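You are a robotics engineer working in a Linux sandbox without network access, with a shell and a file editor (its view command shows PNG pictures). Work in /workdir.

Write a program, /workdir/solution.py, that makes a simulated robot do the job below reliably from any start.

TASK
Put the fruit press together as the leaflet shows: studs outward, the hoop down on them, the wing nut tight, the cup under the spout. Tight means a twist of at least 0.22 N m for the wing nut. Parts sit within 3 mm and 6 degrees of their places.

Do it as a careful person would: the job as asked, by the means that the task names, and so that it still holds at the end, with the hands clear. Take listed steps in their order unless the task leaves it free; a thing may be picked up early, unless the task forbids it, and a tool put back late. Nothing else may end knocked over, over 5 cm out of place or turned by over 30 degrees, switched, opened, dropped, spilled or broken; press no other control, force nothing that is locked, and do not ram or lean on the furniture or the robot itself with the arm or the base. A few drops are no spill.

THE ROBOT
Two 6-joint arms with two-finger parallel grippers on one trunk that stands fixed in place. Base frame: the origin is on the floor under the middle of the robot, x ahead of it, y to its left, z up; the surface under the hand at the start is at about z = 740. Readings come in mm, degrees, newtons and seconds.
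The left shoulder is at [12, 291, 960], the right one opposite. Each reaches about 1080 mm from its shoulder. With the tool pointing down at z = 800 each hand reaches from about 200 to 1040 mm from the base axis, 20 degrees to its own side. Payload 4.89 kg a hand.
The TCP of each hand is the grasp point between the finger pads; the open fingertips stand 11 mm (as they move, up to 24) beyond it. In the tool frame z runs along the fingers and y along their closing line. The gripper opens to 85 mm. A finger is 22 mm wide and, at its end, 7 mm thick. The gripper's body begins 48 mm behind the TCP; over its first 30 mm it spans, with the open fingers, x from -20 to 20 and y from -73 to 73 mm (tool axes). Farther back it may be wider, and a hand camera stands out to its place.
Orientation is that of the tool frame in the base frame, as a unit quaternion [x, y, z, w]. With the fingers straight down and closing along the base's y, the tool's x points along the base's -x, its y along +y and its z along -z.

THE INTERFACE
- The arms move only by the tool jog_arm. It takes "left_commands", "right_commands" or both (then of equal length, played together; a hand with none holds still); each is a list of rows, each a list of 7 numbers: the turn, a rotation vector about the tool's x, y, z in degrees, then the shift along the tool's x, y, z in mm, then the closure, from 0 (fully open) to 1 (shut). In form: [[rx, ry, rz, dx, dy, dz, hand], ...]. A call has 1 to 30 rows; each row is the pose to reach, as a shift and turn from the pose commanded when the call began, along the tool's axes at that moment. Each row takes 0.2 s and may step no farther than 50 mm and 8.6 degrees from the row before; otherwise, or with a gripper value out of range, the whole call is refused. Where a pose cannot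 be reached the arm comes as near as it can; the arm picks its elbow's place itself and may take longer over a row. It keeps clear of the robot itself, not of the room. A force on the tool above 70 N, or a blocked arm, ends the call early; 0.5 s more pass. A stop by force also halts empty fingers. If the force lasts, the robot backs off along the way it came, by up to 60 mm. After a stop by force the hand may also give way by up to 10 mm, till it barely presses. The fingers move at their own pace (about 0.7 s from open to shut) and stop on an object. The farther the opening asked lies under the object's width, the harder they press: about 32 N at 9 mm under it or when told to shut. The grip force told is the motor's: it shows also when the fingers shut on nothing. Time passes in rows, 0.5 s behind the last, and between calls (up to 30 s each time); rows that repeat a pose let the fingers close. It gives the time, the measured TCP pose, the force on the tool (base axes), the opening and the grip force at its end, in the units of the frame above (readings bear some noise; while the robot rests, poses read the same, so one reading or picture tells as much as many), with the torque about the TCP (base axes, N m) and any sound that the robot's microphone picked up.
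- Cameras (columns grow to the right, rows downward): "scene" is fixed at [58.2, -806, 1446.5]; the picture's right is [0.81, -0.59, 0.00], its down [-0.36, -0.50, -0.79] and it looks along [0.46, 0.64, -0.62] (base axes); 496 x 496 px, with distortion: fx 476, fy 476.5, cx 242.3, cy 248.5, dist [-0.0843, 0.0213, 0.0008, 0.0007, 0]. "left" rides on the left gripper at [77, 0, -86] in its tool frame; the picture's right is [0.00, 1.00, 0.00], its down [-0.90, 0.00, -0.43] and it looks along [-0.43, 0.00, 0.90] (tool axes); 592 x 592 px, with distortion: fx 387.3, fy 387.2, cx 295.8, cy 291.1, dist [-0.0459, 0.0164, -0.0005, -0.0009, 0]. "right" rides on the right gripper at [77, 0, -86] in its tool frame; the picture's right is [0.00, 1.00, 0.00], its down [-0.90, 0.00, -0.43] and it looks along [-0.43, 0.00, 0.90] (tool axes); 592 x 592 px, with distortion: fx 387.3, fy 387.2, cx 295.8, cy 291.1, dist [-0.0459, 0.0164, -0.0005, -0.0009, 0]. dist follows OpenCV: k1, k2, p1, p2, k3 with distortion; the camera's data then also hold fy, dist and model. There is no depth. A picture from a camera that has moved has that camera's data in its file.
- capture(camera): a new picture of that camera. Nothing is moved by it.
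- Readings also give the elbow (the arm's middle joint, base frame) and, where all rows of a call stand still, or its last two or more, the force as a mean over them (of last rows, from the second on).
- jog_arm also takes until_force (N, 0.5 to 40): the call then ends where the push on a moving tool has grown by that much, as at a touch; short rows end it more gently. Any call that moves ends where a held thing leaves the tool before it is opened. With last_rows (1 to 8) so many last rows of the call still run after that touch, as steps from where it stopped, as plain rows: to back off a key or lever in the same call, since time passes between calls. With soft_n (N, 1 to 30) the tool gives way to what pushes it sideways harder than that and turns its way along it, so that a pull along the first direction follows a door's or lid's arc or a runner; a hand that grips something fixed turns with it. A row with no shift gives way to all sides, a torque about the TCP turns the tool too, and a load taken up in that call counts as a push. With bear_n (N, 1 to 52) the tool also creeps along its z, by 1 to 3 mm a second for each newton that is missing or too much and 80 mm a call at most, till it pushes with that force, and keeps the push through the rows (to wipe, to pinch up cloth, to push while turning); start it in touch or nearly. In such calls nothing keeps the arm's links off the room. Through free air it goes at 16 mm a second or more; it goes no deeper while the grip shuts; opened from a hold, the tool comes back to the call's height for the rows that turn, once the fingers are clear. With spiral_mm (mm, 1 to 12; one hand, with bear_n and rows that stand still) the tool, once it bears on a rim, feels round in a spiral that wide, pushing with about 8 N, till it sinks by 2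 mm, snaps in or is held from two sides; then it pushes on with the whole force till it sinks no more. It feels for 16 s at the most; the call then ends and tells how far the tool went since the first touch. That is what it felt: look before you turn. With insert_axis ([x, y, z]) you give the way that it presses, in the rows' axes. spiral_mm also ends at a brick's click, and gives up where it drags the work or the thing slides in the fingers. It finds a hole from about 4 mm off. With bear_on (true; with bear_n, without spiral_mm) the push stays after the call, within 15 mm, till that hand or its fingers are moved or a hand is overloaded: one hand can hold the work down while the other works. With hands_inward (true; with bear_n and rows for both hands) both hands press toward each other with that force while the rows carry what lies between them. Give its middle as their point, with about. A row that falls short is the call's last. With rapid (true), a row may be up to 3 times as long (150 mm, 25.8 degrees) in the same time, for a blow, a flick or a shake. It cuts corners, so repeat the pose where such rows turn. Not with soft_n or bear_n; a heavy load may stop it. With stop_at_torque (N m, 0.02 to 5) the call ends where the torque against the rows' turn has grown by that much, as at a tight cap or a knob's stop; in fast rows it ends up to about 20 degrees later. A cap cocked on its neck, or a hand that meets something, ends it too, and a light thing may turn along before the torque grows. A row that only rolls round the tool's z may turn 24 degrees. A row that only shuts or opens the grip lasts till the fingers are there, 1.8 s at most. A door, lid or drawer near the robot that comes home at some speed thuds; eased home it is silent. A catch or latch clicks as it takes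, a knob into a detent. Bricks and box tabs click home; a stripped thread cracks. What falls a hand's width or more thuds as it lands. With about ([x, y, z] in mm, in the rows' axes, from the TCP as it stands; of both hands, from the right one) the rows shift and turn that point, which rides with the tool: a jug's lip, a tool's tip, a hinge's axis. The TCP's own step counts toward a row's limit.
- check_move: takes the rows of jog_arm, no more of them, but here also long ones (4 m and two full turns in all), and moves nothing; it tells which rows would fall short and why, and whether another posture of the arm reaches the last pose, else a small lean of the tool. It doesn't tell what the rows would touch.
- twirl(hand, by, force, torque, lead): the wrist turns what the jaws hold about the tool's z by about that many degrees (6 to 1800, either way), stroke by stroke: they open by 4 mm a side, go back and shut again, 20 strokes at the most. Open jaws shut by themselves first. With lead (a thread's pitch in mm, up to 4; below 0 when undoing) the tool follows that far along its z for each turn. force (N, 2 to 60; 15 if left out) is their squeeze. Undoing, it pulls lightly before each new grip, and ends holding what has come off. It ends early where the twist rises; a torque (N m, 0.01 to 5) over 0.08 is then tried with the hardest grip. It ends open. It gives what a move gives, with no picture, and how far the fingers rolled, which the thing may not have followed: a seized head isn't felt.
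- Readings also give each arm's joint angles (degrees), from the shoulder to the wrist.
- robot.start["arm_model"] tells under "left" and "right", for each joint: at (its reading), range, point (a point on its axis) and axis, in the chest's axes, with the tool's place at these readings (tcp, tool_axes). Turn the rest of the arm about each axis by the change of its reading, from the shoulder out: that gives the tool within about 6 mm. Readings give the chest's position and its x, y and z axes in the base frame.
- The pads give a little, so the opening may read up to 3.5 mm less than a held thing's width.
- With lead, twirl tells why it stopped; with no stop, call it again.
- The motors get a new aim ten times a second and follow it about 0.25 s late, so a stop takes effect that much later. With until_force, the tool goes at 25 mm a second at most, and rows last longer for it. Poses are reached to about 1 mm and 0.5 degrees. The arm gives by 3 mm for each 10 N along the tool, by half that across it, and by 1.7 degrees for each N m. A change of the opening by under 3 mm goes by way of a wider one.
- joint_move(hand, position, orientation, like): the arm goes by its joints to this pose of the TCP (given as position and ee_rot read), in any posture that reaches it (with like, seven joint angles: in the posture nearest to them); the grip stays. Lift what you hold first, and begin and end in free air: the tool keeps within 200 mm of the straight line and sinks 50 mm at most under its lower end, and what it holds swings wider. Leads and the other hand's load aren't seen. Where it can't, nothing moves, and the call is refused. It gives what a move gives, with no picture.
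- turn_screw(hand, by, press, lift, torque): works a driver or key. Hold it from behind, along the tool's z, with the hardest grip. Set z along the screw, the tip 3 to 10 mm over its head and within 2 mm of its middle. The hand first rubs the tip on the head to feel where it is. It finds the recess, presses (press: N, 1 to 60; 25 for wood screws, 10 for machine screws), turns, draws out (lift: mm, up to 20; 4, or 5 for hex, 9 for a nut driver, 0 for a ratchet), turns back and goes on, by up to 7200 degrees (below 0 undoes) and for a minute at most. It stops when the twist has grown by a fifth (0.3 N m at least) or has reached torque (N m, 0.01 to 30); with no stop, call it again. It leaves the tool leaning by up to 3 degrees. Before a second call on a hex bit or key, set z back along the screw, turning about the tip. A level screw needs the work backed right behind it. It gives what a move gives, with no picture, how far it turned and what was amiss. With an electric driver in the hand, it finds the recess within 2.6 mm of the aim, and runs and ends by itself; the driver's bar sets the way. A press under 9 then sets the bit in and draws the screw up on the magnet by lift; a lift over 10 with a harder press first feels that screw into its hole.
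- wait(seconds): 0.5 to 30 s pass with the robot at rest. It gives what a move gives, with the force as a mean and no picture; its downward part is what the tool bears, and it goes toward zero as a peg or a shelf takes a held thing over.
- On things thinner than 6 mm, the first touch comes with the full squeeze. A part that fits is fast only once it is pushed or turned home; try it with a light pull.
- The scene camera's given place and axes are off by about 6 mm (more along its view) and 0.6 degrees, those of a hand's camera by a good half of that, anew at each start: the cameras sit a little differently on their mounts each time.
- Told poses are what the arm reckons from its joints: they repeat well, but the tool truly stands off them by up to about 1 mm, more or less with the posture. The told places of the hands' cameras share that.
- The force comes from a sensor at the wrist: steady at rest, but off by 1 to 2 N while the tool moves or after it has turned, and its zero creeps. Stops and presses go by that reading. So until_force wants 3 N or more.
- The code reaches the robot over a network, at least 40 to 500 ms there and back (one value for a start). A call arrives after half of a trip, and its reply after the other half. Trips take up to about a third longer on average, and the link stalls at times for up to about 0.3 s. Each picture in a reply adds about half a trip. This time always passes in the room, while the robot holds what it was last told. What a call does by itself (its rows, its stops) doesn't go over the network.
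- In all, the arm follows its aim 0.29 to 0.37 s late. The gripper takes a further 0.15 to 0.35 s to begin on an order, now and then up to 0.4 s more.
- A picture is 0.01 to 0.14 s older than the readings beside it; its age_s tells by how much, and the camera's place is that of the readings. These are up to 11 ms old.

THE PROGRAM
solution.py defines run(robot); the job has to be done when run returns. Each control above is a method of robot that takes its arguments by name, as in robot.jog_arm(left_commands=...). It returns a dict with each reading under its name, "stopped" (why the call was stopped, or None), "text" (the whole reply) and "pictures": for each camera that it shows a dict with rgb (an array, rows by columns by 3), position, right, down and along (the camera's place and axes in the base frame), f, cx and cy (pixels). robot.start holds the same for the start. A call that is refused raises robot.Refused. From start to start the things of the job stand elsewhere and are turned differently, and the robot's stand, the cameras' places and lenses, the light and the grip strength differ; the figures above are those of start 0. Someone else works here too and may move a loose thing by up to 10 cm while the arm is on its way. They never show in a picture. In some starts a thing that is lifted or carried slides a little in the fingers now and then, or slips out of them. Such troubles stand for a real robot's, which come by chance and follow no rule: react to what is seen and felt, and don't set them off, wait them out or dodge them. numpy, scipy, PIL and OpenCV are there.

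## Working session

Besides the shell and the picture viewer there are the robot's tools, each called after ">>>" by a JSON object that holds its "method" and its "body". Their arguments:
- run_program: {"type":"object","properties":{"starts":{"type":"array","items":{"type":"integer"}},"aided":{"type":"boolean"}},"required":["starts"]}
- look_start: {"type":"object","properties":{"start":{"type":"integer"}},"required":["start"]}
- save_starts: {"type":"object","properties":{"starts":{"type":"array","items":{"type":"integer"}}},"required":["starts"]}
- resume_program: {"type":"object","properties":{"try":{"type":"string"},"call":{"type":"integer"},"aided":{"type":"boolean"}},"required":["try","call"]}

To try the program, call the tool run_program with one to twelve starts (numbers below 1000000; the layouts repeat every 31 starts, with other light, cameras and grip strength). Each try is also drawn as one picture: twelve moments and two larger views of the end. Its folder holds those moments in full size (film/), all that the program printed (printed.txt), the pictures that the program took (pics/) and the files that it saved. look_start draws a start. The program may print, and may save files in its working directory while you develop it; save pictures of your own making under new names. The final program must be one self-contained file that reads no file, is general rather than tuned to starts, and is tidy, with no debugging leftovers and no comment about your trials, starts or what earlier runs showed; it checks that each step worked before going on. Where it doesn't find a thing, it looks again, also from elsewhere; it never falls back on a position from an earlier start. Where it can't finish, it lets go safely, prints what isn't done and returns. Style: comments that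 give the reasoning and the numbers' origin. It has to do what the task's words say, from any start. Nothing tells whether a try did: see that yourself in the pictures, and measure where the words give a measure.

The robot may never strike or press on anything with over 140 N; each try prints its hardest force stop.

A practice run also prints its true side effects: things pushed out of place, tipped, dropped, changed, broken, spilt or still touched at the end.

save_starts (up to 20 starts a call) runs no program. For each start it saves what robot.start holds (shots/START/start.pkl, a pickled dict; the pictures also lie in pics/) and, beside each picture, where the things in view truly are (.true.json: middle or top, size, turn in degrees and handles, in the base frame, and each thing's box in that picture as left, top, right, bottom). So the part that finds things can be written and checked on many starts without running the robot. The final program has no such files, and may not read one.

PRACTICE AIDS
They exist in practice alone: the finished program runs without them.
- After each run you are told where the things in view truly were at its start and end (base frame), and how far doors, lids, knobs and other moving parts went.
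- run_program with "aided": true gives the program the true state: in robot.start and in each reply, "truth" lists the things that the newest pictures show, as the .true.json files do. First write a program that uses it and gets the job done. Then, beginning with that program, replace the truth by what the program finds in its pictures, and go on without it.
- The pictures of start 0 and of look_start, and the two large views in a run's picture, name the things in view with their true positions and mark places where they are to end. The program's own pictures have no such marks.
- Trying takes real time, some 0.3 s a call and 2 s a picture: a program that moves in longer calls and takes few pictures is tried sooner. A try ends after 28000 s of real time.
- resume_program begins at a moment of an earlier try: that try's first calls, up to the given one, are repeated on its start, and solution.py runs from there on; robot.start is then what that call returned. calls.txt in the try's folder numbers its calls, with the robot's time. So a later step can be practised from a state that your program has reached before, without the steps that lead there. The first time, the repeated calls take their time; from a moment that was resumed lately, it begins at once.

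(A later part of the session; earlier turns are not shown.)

```bash
cd /workdir; cat src/d_find.py src/e_arm.py
```

```text
# --------------------------------------------------------------------------
# Finding things: colour says where a thing can be, edge directions rank the
# poses there, and the best of these are fitted and must be well confirmed.
# --------------------------------------------------------------------------

GRID = 4.0  # mm; about three pixels from a viewing distance
SEEN = 0.4  # share of confirmed edges; a true pose has 0.5 to 0.8, chance under 0.3


def yaws(kind, rest=np.eye(4)):
    """The rest turned about the vertical, in steps that move its ends by about 7 mm."""
    fold = kind.fold if abs(rest[2, 2]) > 0.999 else 1
    if fold == 0:
        return [rest]
    reach = norm(apply(rest, kind.shape.corners - kind.shape.centre)[:, :2]).max()
    count = int(np.ceil(2 * np.pi * reach / 7.5 / fold))
    return [turn(Z, 360 / fold * k / count) @ rest for k in range(count)]


def colour_share(views, covers, colour, low, cells, farthest=800):
    """For each cell of a grid, the share of the pictures that show the colour there."""
    nx, ny, nz = cells
    votes, voters = np.zeros((2, nz, nx, ny), np.float32)
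    rows, columns = np.ogrid[:nx, :ny]
    for view, cover in zip(views, covers):
        both = np.dstack([cv2.dilate(np.float32(view.likeness(colour)), np.ones((5, 5))), cover])
        matrix = view.matrix
        for k in range(nz):
            warp = np.c_[GRID * matrix[:, 1], GRID * matrix[:, 0], apply(matrix, low + GRID * k * Z)]
            layer = cv2.warpPerspective(both, warp, (ny, nx), flags=cv2.INTER_NEAREST | cv2.WARP_INVERSE_MAP)
            depth = warp[2, 0] * columns + warp[2, 1] * rows + warp[2, 2]
            sees = (depth > 40) & (depth < np.minimum(layer[..., 1], farthest))
            votes[k] += sees * layer[..., 0]
            voters[k] += sees
    return np.moveaxis(votes / (voters + 0.05), 0, 2)


def plan_view(views, colour, height, farthest):
    """The colour's share on a level plane over all that the arms reach, and that plane's corner."""
    low = np.array([0, -1100, height])
    cells = int(1400 / GRID), int(2200 / GRID), 1
    return colour_share(views, [view.cover([]) for view in views], colour, low, cells, farthest)[..., 0], low


def table_top(views):
    """The room over the table: its edges are where most rows and columns of the grey area end."""
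    share, low = plan_view(views, "grey", TABLE, 900)
    bare = cv2.morphologyEx(np.uint8(share > 0.6), cv2.MORPH_OPEN, np.ones((3, 3)))
    labels = cv2.connectedComponents(bare)[1]
    sizes = np.bincount(labels.ravel(), bare.ravel())
    top = sizes[labels] >= 0.5 * sizes.max()
    edges = []
    for axis, area in enumerate((top, top.T)):
        area = area[:, area.any(0)]
        first, last = (np.convolve(np.bincount(a.argmax(0), minlength=3), (1, 2, 1), "same").argmax() for a in (area, area[::-1]))
        edges += [low[axis] + GRID * first, low[axis] + GRID * (len(area) - 1 - last)]
    return Body(Shape(200).box(*edges, TABLE - 100, TABLE + 400).finish(), np.eye(4))


def best_poses(views, covers, kind, rotation, places, count=30):
    """The best poses among the places, by how well edges in the pictures run along the thing's."""
    shape = kind.shape
    points, tangents, side_a, side_b = (apply(rotation, v[kind.edges]).astype(np.float32) for v in
                                        (shape.points, shape.tangents, shape.side_a, shape.side_b))
    total, seen = np.zeros((2, len(places)))
    for view, cover in zip(views, covers):
        pixels, depths = view.project(places + points.mean(0))
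        size = view.lens[0, 0] * shape.radius / 2 / np.maximum(depths, 1)
        inside = np.all(abs(pixels - view.lens[:2, 2]) < view.lens[:2, 2] + size[:, None], 1)
        live = np.flatnonzero(inside & (depths > 60) & (total + 5 > 0.3 * seen))
        if len(live) == 0:
            continue
        matrix = view.matrix.astype(np.float32)
        ahead = tangents @ matrix[:, :3].T
        for batch in np.array_split(live, len(live) // 2000 + 1):
            to_eye = (view.eye - places[batch]).astype(np.float32)
            rays = apply(matrix, places[batch].astype(np.float32))[:, None] + points @ matrix[:, :3].T
            pixels = rays[..., :2] / np.maximum(rays[..., 2:], 1)
            behind = lookup(cover, pixels)
            visible = (rays[..., 2] < behind) & (
                (to_eye @ side_a.T > np.sum(points * side_a, 1)) | (to_eye @ side_b.T > np.sum(points * side_b, 1)))
            dx, dy = (ahead[:, k] - pixels[..., k] * ahead[:, 2] for k in (0, 1))
            grain = lookup(view.grain, pixels)
            along = (grain[..., 0] * (dy * dy - dx * dx) - 2 * grain[..., 1] * dx * dy) / (dx * dx + dy * dy + 1)
            # An edge against the bare table is rarely there by chance, so it counts more.
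            total[batch] += np.sum(along * visible * np.where(behind < FAR, 1, 1.5), 1)
            seen[batch] += visible.sum(1)
    score = total / (seen + 40)
    best = []
    while len(best) < count and len(score) and score.max() > 0.12:
        place = places[score.argmax()]
        best.append((score.max(), shift(*place) @ rotation))
        score[norm(places - place) < 2.5 * GRID] = 0
    return best


class Search:
    """Looks for things within a box over the table, in a set of pictures."""

    def __init__(self, views, known, low, high, table):
        self.views, self.known, self.table = views, list(known), table
        self.debug = DEBUG
        self.low = np.array(low, float)
        self.cells = np.ceil((np.array(high) - self.low) / GRID).astype(int) + 1
        self.covers = [view.cover(self.known) for view in views]
        self.wood = colour_share(self.views, self.covers, "wood", self.low, self.cells)
        self.tops = np.full(self.cells[:2], TABLE)  # how high the known things are around each place
        self.explain(self.known)

    def explain(self, bodies):
        """Known things take up their room, hide what is behind, and their edges speak for nothing else."""
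        for cells in np.array_split(np.argwhere(self.wood > 0.3), 8):
            points = self.low + GRID * cells
            taken = self.table.distance(points, 50) > 25
            for body in bodies:
                taken |= body.distance(points, 1) < 0.1
            self.wood[tuple(cells[taken].T)] = 0
        for x, y, z in (point for body in bodies if body.kind is not LEAFLET for point in body.cloud):
            i, j = np.maximum(((x, y) - self.low[:2]) // GRID, -5).astype(int)
            patch = self.tops[max(0, i - 4):i + 5, max(0, j - 4):j + 5]
            np.maximum(patch, z, out=patch)
        for view, cover in zip(self.views, self.covers):
            np.minimum(cover, view.cover(bodies), out=cover)
            for match in (m for body in bodies for m in matches(body, [view], self.known, 2)):
                step = 0.65 * match.body.shape.spacing * match.body.shape.tangents[match.which] @ match.body.pose[:3, :3].T
                ends = view.project(np.stack([match.points() - step, match.points() + step], 1))[0]
                cv2.polylines(cover, list(np.round(ends).astype(np.int32)), False, 0, 3)

    def confirmed(self, thing):
        """Whether two pictures or more show edges of the thing's own, and in all directions: rails alone won't do."""
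        shown, due, witnesses = np.zeros((3, 3)), np.eye(3), 0
        for match in matches(thing, best_views(thing, self.views), self.known, 3):
            own = lookup(self.covers[self.views.index(match.view)], match.pixels) > 0
            slopes, weights, lengths = match.slopes(np.eye(4))[:, :3], match.residuals(1.2)[1] * own, match.lengths * own
            shown += slopes.T @ (slopes * weights[:, None])
            due += slopes.T @ (slopes * lengths[:, None])
            witnesses += weights.sum() > 0.3 * lengths.sum() + 5
        weakest = np.linalg.eigvals(np.linalg.solve(due, shown)).real.min()
        self.debug.append((thing, weakest, witnesses))
        return witnesses > 1 and (weakest > 0.3 or thing.kind in (LEAFLET, RACK))

    def places(self, kind, rotation, level):
        """Where the thing can be, turned that way and standing on that level."""
        height = level - apply(rotation, kind.shape.corners)[:, 2].min()
        skin = apply(rotation, kind.skin if kind.colour else [(0, 0, 0)])
        layer = max(0, int(round((height + skin[0, 2] - self.low[2]) / GRID)))
        possible = self.wood[:, :, layer:layer + 1] > (0.45 if kind.colour else -1)
        places = np.r_[self.low[:2] - skin[0, :2], height] + GRID * np.argwhere(possible)
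        if level > TABLE + 10:  # something must be under it
            cells = np.clip((places + skin.mean(0) - self.low)[:, :2] // GRID, 0, self.cells[:2] - 1).astype(int)
            places = places[self.tops[tuple(cells.T)] > level - 5]
        if kind.colour is None:
            return places[self.table.distance(places, 50) < 0]
        lack = np.zeros(len(places))
        for n, point in enumerate(skin if len(places) else ()):
            cell = np.clip(np.round((places + point - self.low) / GRID).astype(int), 0, self.cells - 1)
            lack += 1 - self.wood[tuple(cell.T)]
            keep = lack < 0.7 + 0.17 * n
            places, lack = places[keep], lack[keep]
        return places

    def find(self, kind, count, rotations, levels, play=STANDING):
        """Up to `count` well confirmed things that run into nothing."""
        ranked = [each for rotation in rotations for each in best_poses(
            self.views, self.covers, kind, rotation, np.vstack([self.places(kind, rotation, level) for level in levels]))]
        candidates = (Thing(kind, pose) for _, pose in sorted(ranked, key=lambda each: -each[0])[:3000])
        found, spots = [], []
        for _ in range(4):  # a few at a time, since the first few nearly always do
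            tried = []
            for thing in candidates:
                if sum(norm(thing.centre - spot) < 20 for spot in spots) < 3 and self.free(thing, 5):
                    spots.append(thing.centre)
                    settle(thing, self.views, self.known, play, (7, 3))
                    tried.append(thing)
                    if len(tried) >= 4 * (count - len(found)) + 5:
                        break
            for thing in sorted(tried, key=lambda each: -each.support):
                if thing.support > SEEN and self.free(thing, 3) and self.confirmed(thing):
                    found.append(thing)
                    self.known.append(thing)
                    self.explain([thing])
                if len(found) == count:
                    return found
        return found

    def free(self, thing, slack):
        """Whether the thing can be there: borne by something, and within nothing but a thin rail of the rack."""
        if thing.bottom < TABLE - slack or self.table.distance(thing.centre[None], 50)[0] > 20:
            return False
        if any(thing.clearance(other, 0) < -slack - 3 * (other.kind is RACK) or norm(thing.centre - other.centre) < 8
               for other in self.known):
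            return False
        return thing.bottom < TABLE + 2 * slack or any(o.distance(thing.cloud, 9).min() < 2 * slack for o in self.known)

    def standing(self, kind, count):
        return self.find(kind, count, yaws(kind), (TABLE, TABLE + 10) if kind is STAVE else (TABLE,))

    def fallen(self, kind, count, levels):
        """Things in any other attitude: lying flat, and failing that, propped on something."""
        found = []
        for tilts, spins in kind.tumbles:
            if len(found) < count:
                rests = [turn(X, tilt) @ turn(Z, spin) for tilt in tilts for spin in spins]
                rotations = [rotation for rest in rests for rotation in yaws(kind, rest)]
                found += self.find(kind, count - len(found), rotations, levels, ANYHOW)
        return found


def best_views(body, views, count=5):
    """The pictures that show most of the body, and from closest."""
    points = body.cloud[::len(body.shape.cloud) // 20]
    worth = [view.shows(points).mean() / norm(view.eye - body.centre) for view in views]
    return [views[i] for i in np.argsort(worth)[::-1][:count] if worth[i] > 0.3 * max(worth)]


def settle(thing, views, others, play, reaches, frame=None):
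    """Fit the thing to the pictures; of a stave, try all four ways round."""
    views = best_views(thing, views)
    fit([thing], views, others, play, reaches, frame)
    thing.support = support(thing, views, others)
    if thing.kind in (PLAIN, HOOP) and thing.pose[2, 2] < 0:  # these are the same either way up
        thing.pose = thing.pose @ about(thing.shape.centre, turn(Y, 180))
    if thing.kind is STAVE and thing.support > 0.25:
        first, results = thing.pose, []
        for k, flip in enumerate(STAVE_FLIPS):
            thing.pose = first @ flip
            if k:
                fit([thing], views, others, play, (5, 3), frame)
            share = support(thing, views, others)
            # Earlier evidence speaks for the way it was; and a stud cannot be in the table.
            merit = (10 * share + sum(stud_evidence(thing, view, others) for view in views)
                     + (k == 0) * min(thing.lead, 3) - 0.5 * max(0, TABLE - 1.5 - thing.bottom))
            results.append((merit, share, thing.pose))
        results.sort(key=lambda each: -each[0])
        _, thing.support, thing.pose = results[0]
        thing.lead = results[0][0] - results[1][0]


def red_disc(views):
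    """Where the pictures show most of a red disc as big as the tray, and how much of it."""
    red, low = plan_view(views, "red", TABLE + TRAY_FLOOR + 6, 3000)
    disc = cv2.getStructuringElement(cv2.MORPH_ELLIPSE, (int(220 / GRID),) * 2).astype(np.float32)
    share = cv2.filter2D(red, -1, disc / disc.sum(), borderType=cv2.BORDER_CONSTANT)
    best = np.argwhere(share >= share.max() - 0.02).mean(0)
    return low + GRID * np.r_[best, 0], share.max()


def press_poses(views, near, reach):
    """The likeliest poses of the press within reach of a point."""
    covers = [view.cover([]) for view in views]
    steps = np.arange(-reach, reach + 1, GRID)
    places = np.array([(near[0] + x, near[1] + y, TABLE) for x in steps for y in steps])
    ranked = [each for rotation in yaws(PRESS) for each in best_poses(views, covers, PRESS, rotation, places, 2)]
    return [pose for _, pose in sorted(ranked, key=lambda each: -each[0])[:5]]


def press_in(view, near):
    """The press as one picture shows it, or None."""
    tried = [Thing(PRESS, pose) for pose in press_poses([view], near, 32)]
    for press in tried:
        settle(press, [view], [], (8, 8, 8, 0.6, 0.6, 10), (10, 6, 3))
    return max((press for press in tried if press.support > SEEN), key=lambda press: press.support, default=None)


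def calibrate(sightings):
    """One pose of the press, and the cameras' mounts, that explain how each picture shows it.

    A mount's error turns with the hand and the press does not, so pictures
    from several sides tell them apart.
    """
    views = [view for view, _ in sightings]
    adjust = with_cameras(views)
    plays = np.ravel([STANDING] + [each.play for each in adjust])
    points = PRESS.shape.points[PRESS.edges]
    seen = np.array([view.project(apply(press.pose, points))[0] for view, press in sightings])
    start = upright(sightings[0][1].pose)
    press = Thing(PRESS, start)

    def misfit(steps):
        press.pose = start @ twist(steps[:6])
        for each, step in zip(adjust, steps[6:].reshape(-1, 6)):
            each.correction = twist(step)
        errors = [view.project(apply(press.pose, points))[0] for view in views] - seen
        return np.r_[errors.ravel() / EDGE_NOISE, steps / plays]

    misfit(least_squares(misfit, 0 * plays, x_scale=plays).x)
    fit([press], views, [], STANDING, (4, 3), adjust=adjust)
    return press


def with_cameras(views):
    return list({view.camera: None for view in views}) + views
# --------------------------------------------------------------------------
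# The arms
# --------------------------------------------------------------------------

DOWN = turn(Y, 180)  # the fingers straight down, closing along y
OPEN = 85.0
CAMERA_AT = np.array([77.0, 0, -86])
# Link lengths, read from robot.start["arm_model"].
UPPER_ARM, FOREARM, WRIST_OFFSET, WRIST_LINK, TOOL_LENGTH = 425.0, 392.2, 134.0, 100.0, 242.0
LINK_RADIUS = 68.0  # balls this big, around the joints, hold all of the arm
TRUNK = Body(Shape(200).box(-150, 110, -300, 300, 0, 1500).finish(), np.eye(4))  # as check_move tells of it
ROW, ROW_TURN = 45.0, 8.0  # a little under what one row may step
TOUCH = 4.0  # N; the force reads up to 2 N off while the tool moves


def line(start, end, step=ROW, degrees=ROW_TURN):
    """Poses along the straight way, without the first."""
    distance, turned = gap(start, end)
    count = int(max(distance / step, turned / degrees)) + 1
    change = rotvec(inverse(start) @ end)
    return [shift(*(end - start)[:3, 3] * k / count) @ start @ turn(change, k / count) for k in range(1, count + 1)]


class Arm:
    """One arm with its hand and camera: what it reaches, and its simplest moves."""

    def __init__(self, robot, name):
        self.robot, self.name = robot, name
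        self.side = 1 if name == "left" else -1
        self.base = np.add(robot.start["chest position"], robot.start["arm_model"][name]["point"][0])
        self.camera = Camera()
        self.bias, self.pictures = np.zeros(3), 0  # the tool's reading is up to 1 mm off the camera's told place
        self.read(robot.start)
        self.opening = min(self.width, OPEN)  # the width last asked for
        self.load = self.hold = None  # the thing it holds, and its pose in the tool frame

    def read(self, reply):
        self.pose = shift(*self.bias + reply[self.name + "_position"])
        self.pose[:3, :3] = Rotation.from_quat(reply[self.name + "_ee_rot"]).as_matrix()
        self.width = reply[self.name + "_width"]
        self.force, self.torque = (np.array(reply[f"{self.name}_wrist_{k}"]) for k in ("force", "torque"))
        self.stopped = reply["stopped"]

    def posture(self, pose):
        """The arm's pan, its wrist's reach and height, and the hand's pitch, lean and roll; also for many poses."""
        x, y, z = (pose[..., :3, 3] - TOOL_LENGTH * pose[..., :3, 2] - self.base).T
        out = np.sqrt(np.maximum(x ** 2 + y ** 2 - WRIST_OFFSET ** 2, 1.0))
        pan = np.arctan2(y, x) + self.side * np.arctan2(WRIST_OFFSET, out)
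        east, north, up, _ = np.swapaxes((pose @ DOWN).T, 0, 1)
        ahead, across = np.cos(pan) * east + np.sin(pan) * north, np.cos(pan) * north - np.sin(pan) * east
        pitch, lean, roll = np.arctan2(ahead[2], up[2]), -np.arcsin(np.clip(across[2], -1, 1)), np.arctan2(across[0], across[1])
        return np.array([np.degrees(pan), out - WRIST_LINK * np.cos(pitch), z + WRIST_LINK * np.sin(pitch),
                         *np.degrees([pitch, lean, roll])]).T

    def tool(self, posture):
        pan, out, up, pitch, lean, roll = posture
        return (shift(*self.base) @ turn(Z, pan) @ shift(out, -self.side * WRIST_OFFSET, up) @ turn(Y, pitch)
                @ shift(WRIST_LINK) @ turn(X, lean) @ turn(Z, roll) @ DOWN @ shift(z=TOOL_LENGTH))

    def slack(self, pose):
        """How far, in mm or degrees, the pose lies within the joints' ranges; also for many poses."""
        pan, out, up, pitch, lean, roll = self.posture(pose).T
        stretch = np.hypot(out, up)
        return np.min([UPPER_ARM + FOREARM - 4 - stretch, stretch - 172, out - 40, 173 - abs(roll),
                       120 - abs(pan), 75 - abs(lean), 100 - abs(pitch + 20)], axis=0).T

    def joints(self, pose):
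        """Points along the arm, the last four on its wrist; the elbow is always up."""
        pan, out, up, pitch, _, _ = self.posture(pose)
        stretch = np.hypot(out, up)
        cosine = (UPPER_ARM ** 2 + stretch ** 2 - FOREARM ** 2) / (2 * UPPER_ARM * stretch)
        rise = np.arctan2(up, out) + np.arccos(np.clip(cosine, -1, 1))
        elbow, wrist = UPPER_ARM * np.array([np.cos(rise), 0, np.sin(rise)]), np.array([out, 0, up])
        inward = -self.side * WRIST_OFFSET * Y
        links = np.vstack([np.linspace(0, elbow, 6) + inward, np.linspace(elbow, wrist, 6), wrist + inward / 2, wrist + inward])
        return np.vstack([apply(shift(*self.base) @ turn(Z, pan), links), apply(pose, -TOOL_LENGTH * Z)])

    def sweep(self, start, end):
        """Poses from start to end that change the posture evenly, so that no joint meets its stop."""
        first, last = self.posture(start), self.posture(end)
        for count in itertools.count(len(line(start, end))):
            poses = [self.tool(posture) for posture in np.linspace(first, last, count + 1)]
            if all(distance < ROW and turned < ROW_TURN for distance, turned in map(gap, poses, poses[1:])):
                return poses[1:]

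    def jog(self, poses, **options):
        """Play the poses as rows, and tell whether the hand got to the last.

        Rows count from the pose last commanded, but are reckoned here from the
        one measured: so each call makes up for the error of the one before.
        """
        closure = 1 - self.opening / OPEN
        for first in range(0, len(poses), 21):  # so few rows turn by less than 180 degrees
            batch = poses[first:first + 21]
            steps = [inverse(self.pose) @ pose for pose in batch + batch[-1:]]
            rows = [np.r_[rotvec(step), step[:3, 3], closure].round(4).tolist() for step in steps]
            self.read(self.robot.jog_arm(**{self.name + "_commands": rows}, **options))
            if self.load:
                self.load.pose = self.pose @ self.hold
            distance, turned = gap(self.pose, batch[-1])
            if self.stopped or distance > 12 or turned > 3:
                return False
        return True

    def follow(self, poses, **options):
        if not self.jog(poses, **options):
            raise Trouble(f"the {self.name} arm stopped short: {self.stopped}")

    def move(self, pose, step=ROW, **options):
        self.follow(line(self.pose, pose, step), **options)

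    def fingers(self, opening):
        self.opening = float(np.clip(opening, 0, OPEN))
        self.read(self.robot.jog_arm(**{self.name + "_commands": [[0] * 6 + [1 - self.opening / OPEN]]}))

    @property
    def gripping(self):
        return self.width > self.opening + 1.2

    def hand(self, pose=None):
        return Body(hand_shape(round(self.width)), self.pose if pose is None else pose)

    def look(self):
        picture = self.robot.capture(camera=self.name)["pictures"][self.name]
        self.pictures += 1
        change = (picture["position"] - apply(self.pose, CAMERA_AT)) / self.pictures
        self.bias, self.pose = self.bias + change, shift(*change) @ self.pose
        return View(picture, self.camera, self.hand())
```

```bash
cd /workdir; cat src/f_bench.py src/g_plan.py
```

```text
# --------------------------------------------------------------------------
# The bench: what is known to be where, and how to get about and look
# --------------------------------------------------------------------------

LOOSE = (HOOP, PLATE, CUP, RACK, BOARD, PLAIN, NOTCHED, STAVE, NUT)  # the least mistakable first
MARGIN = 18.0  # mm kept from everything on a long move; it ends up to 3 mm off and rounds its corners
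# Where to look, from the spindle, and with which yaw and pitch: the table's
# front half is seen about three times over, from different sides.
SURVEY = [(-190, 40, -40, 22), (-150, 260, -100, 28), (70, 260, -25, 20), (50, 460, 25, 20),
          (-140, 400, 90, 28), (-170, 470, 0, 15), (-170, 230, 15, 15),
          (-190, -140, -20, 15), (70, -300, 25, 18), (60, -500, -25, 18), (-100, -380, -80, 25), (-170, -460, 10, 15)]


def viewpoint(target, distance, yaw, pitch):
    """The tool's pose that shows the target a little above the open fingers."""
    return (shift(*target) @ turn(Z, yaw) @ turn(Y, -pitch) @ shift(z=distance) @ turn(Y, 15) @ DOWN
            @ shift(*-CAMERA_AT))


class Bench:
    def __init__(self, robot):
        self.robot = robot
        self.arms = [Arm(robot, name) for name in HANDS]
        self.things = []
        self.table = self.press = None
        self.middle = np.zeros(3)  # where the press roughly is
        self.rounds = self.surveys = 0

    def all(self, kind):
        return [thing for thing in self.things if thing.kind is kind]

    def loose(self, kind):
        return [thing for thing in self.all(kind) if not thing.seat]

    def other(self, arm):
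        return self.arms[arm is self.arms[0]]

    # ---- getting about

    def parked(self, arm):
        return shift(400, self.middle[1] / 2 + 520 * arm.side, TABLE + 360) @ DOWN

    def clearance(self, arm, pose, bodies, ignore=(), limit=MARGIN, idle_pose=None):
        """How far the bodies, and the arm with its tool at the pose, stay from all else; the other arm counts as parked."""
        idle = self.other(arm)
        idle_pose = self.parked(idle) if idle_pose is None else idle_pose
        joints, idle_joints = arm.joints(pose), idle.joints(idle_pose)
        wrist = joints[-4:]
        gaps = [limit, joints[:, 2].min() - LINK_RADIUS - TABLE, TRUNK.distance(wrist, 200).min() - LINK_RADIUS,
                norm(joints[:, None] - idle_joints).min() - 2 * LINK_RADIUS]
        gaps += [body.distance(idle_joints, 200).min() - LINK_RADIUS for body in bodies]
        if self.table:  # a wall may stand right behind the table, and 100 mm beside it
            low, high = self.table.shape.corners.min(0), self.table.shape.corners.max(0)
            gaps.append(np.min([high[0] - wrist[:, 0], high[1] + 95 - wrist[:, 1], wrist[:, 1] - low[1] + 95]) - LINK_RADIUS)
        for thing in self.things + [idle.hand(idle_pose), TRUNK]:
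            if thing not in ignore:
                gaps += [body.clearance(thing, limit) for body in bodies]
                near = joints[thing.distance(joints, LINK_RADIUS + limit) < LINK_RADIUS + limit]
                gaps += [norm(thing.cloud - joint).min() - LINK_RADIUS for joint in near]
        return min(gaps)

    def roomy(self, arm, pose, idle_pose=None):
        """Whether the arm, with what it holds, can pass through the pose at speed."""
        bodies = [Body(hand_shape(OPEN, 0), pose)]
        if arm.load:
            bodies = [arm.hand(pose), Body(arm.load.shape, pose @ arm.hold)]
        return (arm.slack(pose) > 0 and min(body.bottom for body in bodies) > TABLE + MARGIN
                and self.clearance(arm, pose, bodies, [arm.load], MARGIN, idle_pose) >= MARGIN)

    def raised(self, arm, pose, height):
        """The pose lifted to the height, leaning toward the shoulder if it is out of reach otherwise."""
        pose = shift(z=max(0, height - pose[2, 3])) @ pose
        across = unit(np.cross(pose[:3, 3] - arm.base, Z))
        leaning = (about(pose[:3, 3], turn(across, lean)) @ pose for lean in range(0, 25, 2))
        return next((each for each in leaning if arm.slack(each) > 0), pose)

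    def route(self, arm, goal):
        """Poses that lead up, across as low as there is room, and down to the goal."""
        start = arm.pose
        low = min(start[2, 3], goal[2, 3])
        for height in np.arange(low, TABLE + 480, 20):
            first, last = (self.raised(arm, pose, height) for pose in (start, goal))
            across = arm.sweep(first, last)
            halfway = [line(a, b, gap(a, b)[0] * 0.6 + 0.01)[0] for a, b in zip([first] + across, across)]
            if all(self.roomy(arm, pose, self.other(arm).pose) for pose in halfway + across[:-1]):
                up = line(start, first, 25) + [first] if gap(start, first)[0] > 1 else []
                down = [last] + line(last, goal, 25) if gap(last, goal)[0] > 1 else []
                return up + across, down
        raise Trouble(f"no free way for the {arm.name} arm")

    def travel(self, arm, goal):
        """Go to the goal through free air. One arm works at a time; the other waits aside."""
        self.park(self.other(arm))
        for poses in self.route(arm, goal):
            arm.follow(poses)

    def park(self, arm):
        if gap(arm.pose, self.parked(arm))[0] > 40:
            for poses in self.route(arm, self.parked(arm)):
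                arm.follow(poses)

    # ---- looking

    def look_at(self, arm, target, distance, yaw, pitch):
        """A picture of the target, from as near the wished direction as the arm can get."""
        def direction(turned, pitched):
            return (turn(Z, turned) @ turn(Y, -pitched))[:3, 2]

        def misfit(option):
            farther, turned, pitched = option
            return angle(direction(yaw, pitch), direction(turned, pitched)) + 0.15 * abs(turned - yaw) + abs(farther - distance) / 10

        options = itertools.product(distance * np.array([1, 0.85, 1.2]), yaw + np.arange(-180, 180, 10), range(5, 56, 5))
        for option in sorted(options, key=misfit):
            pose = viewpoint(target, *option)
            if arm.slack(pose) > 8 and self.roomy(arm, pose):
                arm.opening = OPEN
                self.travel(arm, pose)
                return arm.look()
        raise Trouble("no viewpoint is in reach")

    def arm_for(self, point):
        return self.arms[int(point[1] < self.middle[1])]

    def find_press(self):
        """Find the press by its red tray, and learn from it how the hands' cameras truly sit."""
        scene, views, sightings = Camera(), [], []
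        for attempt in range(3):
            overview = [View(self.robot.capture(camera="scene")["pictures"]["scene"], scene)]
            self.middle = red_disc(overview + [arm.look() for arm in self.arms])[0]
            for arm in self.arms[::-1]:
                for yaw, pitch in ((70, 35), (0, 12), (-90, 30)):
                    views.append(self.look_at(arm, self.middle, 330 + 60 * attempt, arm.side * yaw, pitch))
                    sightings.append((views[-1], press_in(views[-1], red_disc(views[-1:])[0])))
            sightings = [(view, press) for view, press in sightings if press]
            # Someone may have moved it meanwhile: only what agrees with the last sighting counts.
            sightings = [(view, press) for view, press in sightings if np.all(np.less(gap(press.pose, sightings[-1][1].pose), (18, 3)))]
            if all(sum(view.camera is arm.camera for view, _ in sightings) > 1 for arm in self.arms):
                self.press = calibrate(sightings)
                self.things.append(self.press)
                return [view for view, _ in sightings]
        raise Trouble("the press is not to be seen")

    def move_press(self, pose):
        change, self.press.pose = pose @ inverse(self.press.pose), pose
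        for thing in self.things:
            if thing.seat:
                thing.pose = change @ thing.pose

    def sight_press(self, views):
        """Fit the press to the pictures, and tell whether they show it. The fit takes up the arm's own error too."""
        seen = Thing(PRESS, upright(self.press.pose))
        others = [thing for thing in self.things if thing is not self.press]
        fit([seen], views, others, (4, 4, 0.7, 0.12, 0.12, 3), (8, 4, 3))
        share = support(seen, views, others)
        note("  press", untwist(inverse(self.press.pose) @ seen.pose), share)
        if share > SEEN:
            self.move_press(seen.pose)
        return share > SEEN

    def follow_press(self):
        """Find the press again after it has been moved."""
        views, before = self.look_around(self.press.centre, 430), self.press.pose
        for pose in [before] + press_poses(views, before[:3, 3], 130):
            self.move_press(pose)
            if self.sight_press(views):
                return
        self.move_press(before)

    def look_around(self, point, distance):
        """Three pictures of a point, from other sides each time."""
        arm = self.arm_for(point)
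        self.rounds += 1
        first = wrap(25 * self.rounds, 70)
        return [self.look_at(arm, point, distance, first + arm.side * yaw, pitch) for yaw, pitch in ((-80, 35), (0, 15), (80, 35))]

    def survey(self):
        """Pictures of the whole table, from other sides each time."""
        views = []
        for k, (x, y, yaw, pitch) in enumerate(SURVEY):
            target = self.press.pose[:3, 3] + (x, y, 25)
            yaw += wrap(50 * self.surveys, 170) * (-1) ** k
            views.append(self.look_at(self.arm_for(target), target, 450 - 70 * (self.surveys % 2), yaw, pitch))
        self.surveys += 1
        return views

    def explore(self):
        views = self.find_press() + self.survey()
        fit([self.press], views, [], STANDING, (6, 4, 3), adjust=with_cameras(views))
        self.table = table_top(views)
        # The leaflet stands behind the press and faces the robot.
        spindle = self.press.pose[:3, 3]
        behind = Search(views, self.things, spindle + (100, -240, 0), spindle + (320, 240, 0), self.table)
        self.things += behind.find(LEAFLET, 1, [turn(Z, yaw) for yaw in np.arange(-24, 24.1, 1.5)], [TABLE])
        self.gather(views, spindle, 900)
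        kit = [thing for thing in self.things if thing.kind is not LEAFLET]
        fit(kit, views, kit, STANDING, (4, 3), adjust=with_cameras(views))
        if self.missing():
            self.gather(views + self.survey(), spindle, 900)

    def missing(self):
        return [(kind, kind.count - len(self.all(kind))) for kind in LOOSE if kind.count > len(self.all(kind))]

    def gather(self, views, point, reach):
        """Search the pictures, within reach of a point, for the things that are missing."""
        corners = self.table.shape.corners[:, :2]
        low = np.maximum(point[:2] - reach, corners.min(0) - 24)
        high = np.minimum(point[:2] + reach, corners.max(0))
        search = Search(views, self.things, (*low, TABLE + 2), (*np.maximum(low, high), TABLE + 200), self.table)
        n = len(self.things)
        for kind, count in self.missing():
            self.things += search.standing(kind, count)
        for levels in ((0, 10), np.r_[17, 25, TRAY_FLOOR:SPINDLE_TOP:8]):  # on the table; on the rack or the press
            for kind, count in self.missing():
                self.things += search.fallen(kind, count, np.add(TABLE, levels))
        note("gather", [(t.kind.name, t.centre.round(), t.pose[2, :3].round(2), round(float(t.support), 2)) for t in self.things[n:] if n > 5 or t.pose[2, 2] < 0.99], "missing", [(k.name, c) for k, c in self.missing()])

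    def in_sight(self, thing, view):
        """Whether the picture must show the thing well, if it is where it is thought to be."""
        points = thing.cloud[::len(thing.shape.cloud) // 30]
        return (norm(view.eye - thing.centre) < 600
                and view.shows(points, [other for other in self.things if other is not thing]).mean() > 0.6)

    def verify(self, views):
        """Fit the loose things that two pictures must show, and forget those that are gone."""
        for thing in [thing for kind in LOOSE for thing in self.loose(kind)]:
            good = [view for view in views if self.in_sight(thing, view)]
            if len(good) > 1:
                settle(thing, good, self.things, STANDING if thing.stands else ANYHOW, (8, 4, 3))
                if thing.support < SEEN:
                    note("gone", thing.kind.name, thing.centre, thing.support)
                    self.things.remove(thing)

    def take_stock(self, point, distance=340):
        """Look again around a point: at what is known there, and for what is missing."""
        views = self.look_around(point, distance)
        self.verify(views)
        if self.missing():
            self.gather(views, point, 240)

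    def take_stock_of_all(self):
        views = self.look_around(self.press.centre, 380) + self.survey()
        self.verify(views)
        self.gather(views, self.press.centre, 900)
# --------------------------------------------------------------------------
# Choosing a part, a hand and a grip
# --------------------------------------------------------------------------

Grip = collections.namedtuple("Grip", "frame width cost")  # the tool's pose in the part's frame
End = collections.namedtuple("End", "cost thing pose opening")  # one end of a move; the pose is the part's
Move = collections.namedtuple("Move", "cost arm grip pick place")

# For each kind, the surest first: the axis along which it can be pinched, its width there, and places for the fingertips.
BLOCK_PINCHES = [(X, 24, [(0, y, z) for y in (0, 22, -22, 34, -34, 44, -44) for z in (16.5, 21)]),
                 (Z, 34, [(x, y, 17) for x in (0, 4, -4) for y in (42, -42)])]
PINCHES = {
    BOARD: [(X, 29.4, [(0, y, z) for y in (30, 34) for z in (16, 19, 21.5, 23.5)]),
            (Y, 15.1, [(x, 29.85, z) for x in (0, 8, -8, 46.5, -46.5) for z in (16, 19, 21.5, 23.5)])],
    NOTCHED: BLOCK_PINCHES + [(Y, 29.6, [(0, 0, 27.5), (4, 0, 31), (-4, 0, 31), (8, 0, 33.2), (-8, 0, 33.2)])],
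    PLAIN: BLOCK_PINCHES,
    PLATE: [(Y, 32, [(0, 0, 8), (0, 0, 11), (0, 0, 13.5)])],
    STAVE: [(Y, 9.8, [(0, 0, z) for z in (72, 76, 79, 86, 49, 14)]),
            (X, 31.4, [(0, y, z) for y in (0, 2.4, -2.4, 4.6, -4.6) for z in (80, 49, 18)])],
    HOOP: [(Y, 3, [(0, 89.1, 2.5), (7.8, 89.1, 10.3), (-7.8, 89.1, 10.3)])],
    NUT: [(Y, 24.6, [(0, 0, 4), (0, 0, 8)]), (X, 57.4, [(0, 0, 12)])],
    CUP: [(Y, 54.5, [(0, 0, 15)])],
}
# Attitudes to put a part down in, the best first: from each, one move leads to one before it.
RESTS = {STAVE: [np.eye(4), turn(X, 90), turn(Y, 90)], NOTCHED: [np.eye(4), turn(X, 90)], PLAIN: [np.eye(4), turn(X, 90)]}
UNCROWDED = 4.5  # the least that Planner.crowding gives
PAD = np.array(list(itertools.product(np.linspace(-10, 10, 9), np.arange(-36, 0, 2.5))))


@functools.lru_cache(None)
def grips(kind):
    """All pinches from all sides; a small patch under the pads, or one far off the middle, costs more."""
    part, found = Body(kind.shape, np.eye(4)), []
    for rank, (axis, width, tips) in enumerate(PINCHES[kind]):
        for tip, tilt in itertools.product(tips, range(0, 360, 15)):
            frame = shift(*tip) @ swing(Y, axis) @ turn(Y, tilt)
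            patch = PAD[part.distance(apply(frame, np.insert(PAD, 1, width / 2, 1)), 1) < 0.8]
            frame = frame @ shift(z=-fingertip(width))
            if len(patch) < 6:
                continue
            # A part that hangs beside the pads prises them apart: the hoop holds up to a lever of about 7 to 1.
            lever = abs((tip - part.centre) @ axis) / (np.ptp(patch @ frame[2, [0, 2]]) + 1)
            if lever < 6.8:
                narrow, wide = np.sqrt(np.linalg.eigvalsh(np.cov(patch.T)) + 0.5)
                cost = 6 * rank + 16 / narrow + 20 / wide + norm((tip - part.centre)[:2]) / 15 + lever
                found += [Grip(each, width, cost) for each in (frame, frame @ turn(Z, 180))
                          if part.clearance(Body(hand_shape(round(width + 7)), each), 2) > 1.2]
    return found


def alike(kind, pose):
    """The poses in which a thing is just the same."""
    return [pose @ turn(Z, yaw) for yaw in np.arange(0, 360, 360 / (kind.fold or 20))]


def away(tool):
    """The steepest way for the open fingers to leave what is between them."""
    return unit(Z - tool[2, 1] * tool[:3, 1])


class Planner:
    def __init__(self, bench):
        self.bench = bench
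        self.failures = collections.Counter()  # by arm and grip, so that a retry goes another way

    @staticmethod
    def strain(arm, tools):
        """What it costs the arm to work at poses: it is best upright, looking down, and well within its ranges."""
        slack = np.minimum(arm.slack(tools), arm.slack(shift(z=50) @ tools))
        far = np.maximum(0, arm.side * (arm.base[1] - tools[..., 1, 3])) / 200
        slant, camera = (np.degrees(np.arccos(np.clip(tools[..., 2, :3] @ axis, -1, 1))) for axis in (-Z, unit(CAMERA_AT)))
        cost = (slant / 15) ** 2 + (camera / 50) ** 3 + 60 / np.maximum(slack, 1) + far
        return np.where((slack > 5) & (slant < 63), cost, np.inf)

    def crowding(self, arm, grip, tool, thing, gaps):
        """What the things around cost a hand that opens by one of the gaps, and the best opening."""
        best = np.inf, 0
        for side_gap in gaps:
            opening = min(round(grip.width + 2 * side_gap), OPEN)
            hand = Body(hand_shape(opening, round(grip.width)), tool)
            above = [Body(hand_shape(opening), shift(*k * away(tool)) @ tool) for k in (25, 55)]
            if hand.bottom > TABLE + 1:
                room = self.bench.clearance(arm, tool, [hand] + above, [thing], 12)
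                if room > 1.2:
                    best = min(best, (30 / room + 2 * gaps[0] / side_gap, opening))
                if room > side_gap:
                    break
        return best

    def best_end(self, arm, grip, options, strains, gaps, budget):
        """The cheapest of the options (thing, pose), if one costs less than the budget."""
        best = None
        for k in np.argsort(strains):
            if strains[k] + UNCROWDED >= budget:
                break
            thing, pose = options[k]
            crowding, opening = self.crowding(arm, grip, pose @ grip.frame, thing, gaps)
            if strains[k] + crowding < budget:
                budget = strains[k] + crowding
                best = End(budget, thing, pose, opening)
        return best

    def best_move(self, things, goals):
        """The cheapest way for one hand to take one of the things to one of the goals, or None."""
        kind = things[0].kind
        picks = [(thing, pose) for thing in things for pose in alike(kind, thing.pose)]
        places = [(things[0] if len(things) == 1 else None, pose) for goal in goals for pose in alike(kind, goal)]
        frames, candidates = np.array([grip.frame for grip in grips(kind)])[:, None], []
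        for arm in self.bench.arms:
            strains = [self.strain(arm, np.array([pose for _, pose in options]) @ frames) for options in (picks, places)]
            for grip, at_pick, at_place in zip(grips(kind), *strains):
                own = grip.cost + 12 * self.failures[arm, id(grip)]
                candidates.append((own + at_pick.min() + at_place.min(), own, arm, grip, at_pick, at_place))
        # Clearances take long to reckon, so they are found only for what may still turn out best.
        best, least = None, 1000.0
        for bound, own, arm, grip, at_pick, at_place in sorted(candidates, key=lambda each: each[0]):
            if bound + 2 * UNCROWDED > least:
                break
            pick = self.best_end(arm, grip, picks, at_pick, (10, 4.5), least - own - at_place.min() - UNCROWDED)
            place = pick and self.best_end(arm, grip, places, at_place, (4, 2), least - own - pick.cost)
            if place:
                least = own + pick.cost + place.cost
                best = Move(least, arm, grip, pick, place)
        return best

    def free_spots(self, thing, count=4):
        """Places on the table with room for the thing and a slanted hand, near the press but apart."""
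        bench = self.bench
        low, high = bench.table.shape.corners.min(0), bench.table.shape.corners.max(0)
        edge = thing.shape.radius + 30
        spots = np.array([(x, y, TABLE) for x in np.arange(low[0] + edge, bench.press.pose[0, 3] + 150, 25)
                          for y in np.arange(low[1] + 200, high[1] - 200, 25)])
        taken = np.vstack([other.cloud[::5, :2] for other in bench.things if other is not thing])
        room = np.array([norm(taken - spot[:2]).min() for spot in spots]) - thing.shape.radius
        merit = np.where(room > 15, 5 * np.minimum(room, 70) - norm(spots - bench.press.pose[:3, 3] + 100 * X), -np.inf)
        found = []
        while len(found) < count and merit.max() > -np.inf:
            found.append(spots[merit.argmax()])
            merit[norm(spots - found[-1]) < 150] = -np.inf
        return found

    def leads_on(self, thing, pose, goals):
        """Whether one move could take the thing from that pose to one of the goals."""
        before, thing.pose = thing.pose, pose
        move = self.best_move([thing], goals)
        thing.pose = before
        return move is not None

    def move_aside(self, thing, goals):
        """A move to a free spot, or None: as nearly upright as a grip allows, and if it can be, on the way to the goals."""
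        spots = self.free_spots(thing)
        for rest in RESTS.get(thing.kind, [np.eye(4)]):
            rest = shift(*-apply(rest, thing.shape.centre)[:2], -Body(thing.shape, rest).bottom) @ rest
            turns = range(0, 360 // thing.kind.fold, 30) if thing.kind.fold else (0,)
            places = [shift(*spot) @ turn(Z, yaw) @ rest for spot in spots for yaw in turns]
            for choice in ([place for place in places if goals and self.leads_on(thing, place, goals)], places):
                move = choice and self.best_move([thing], choice)
                if move:
                    return move
        return None
```

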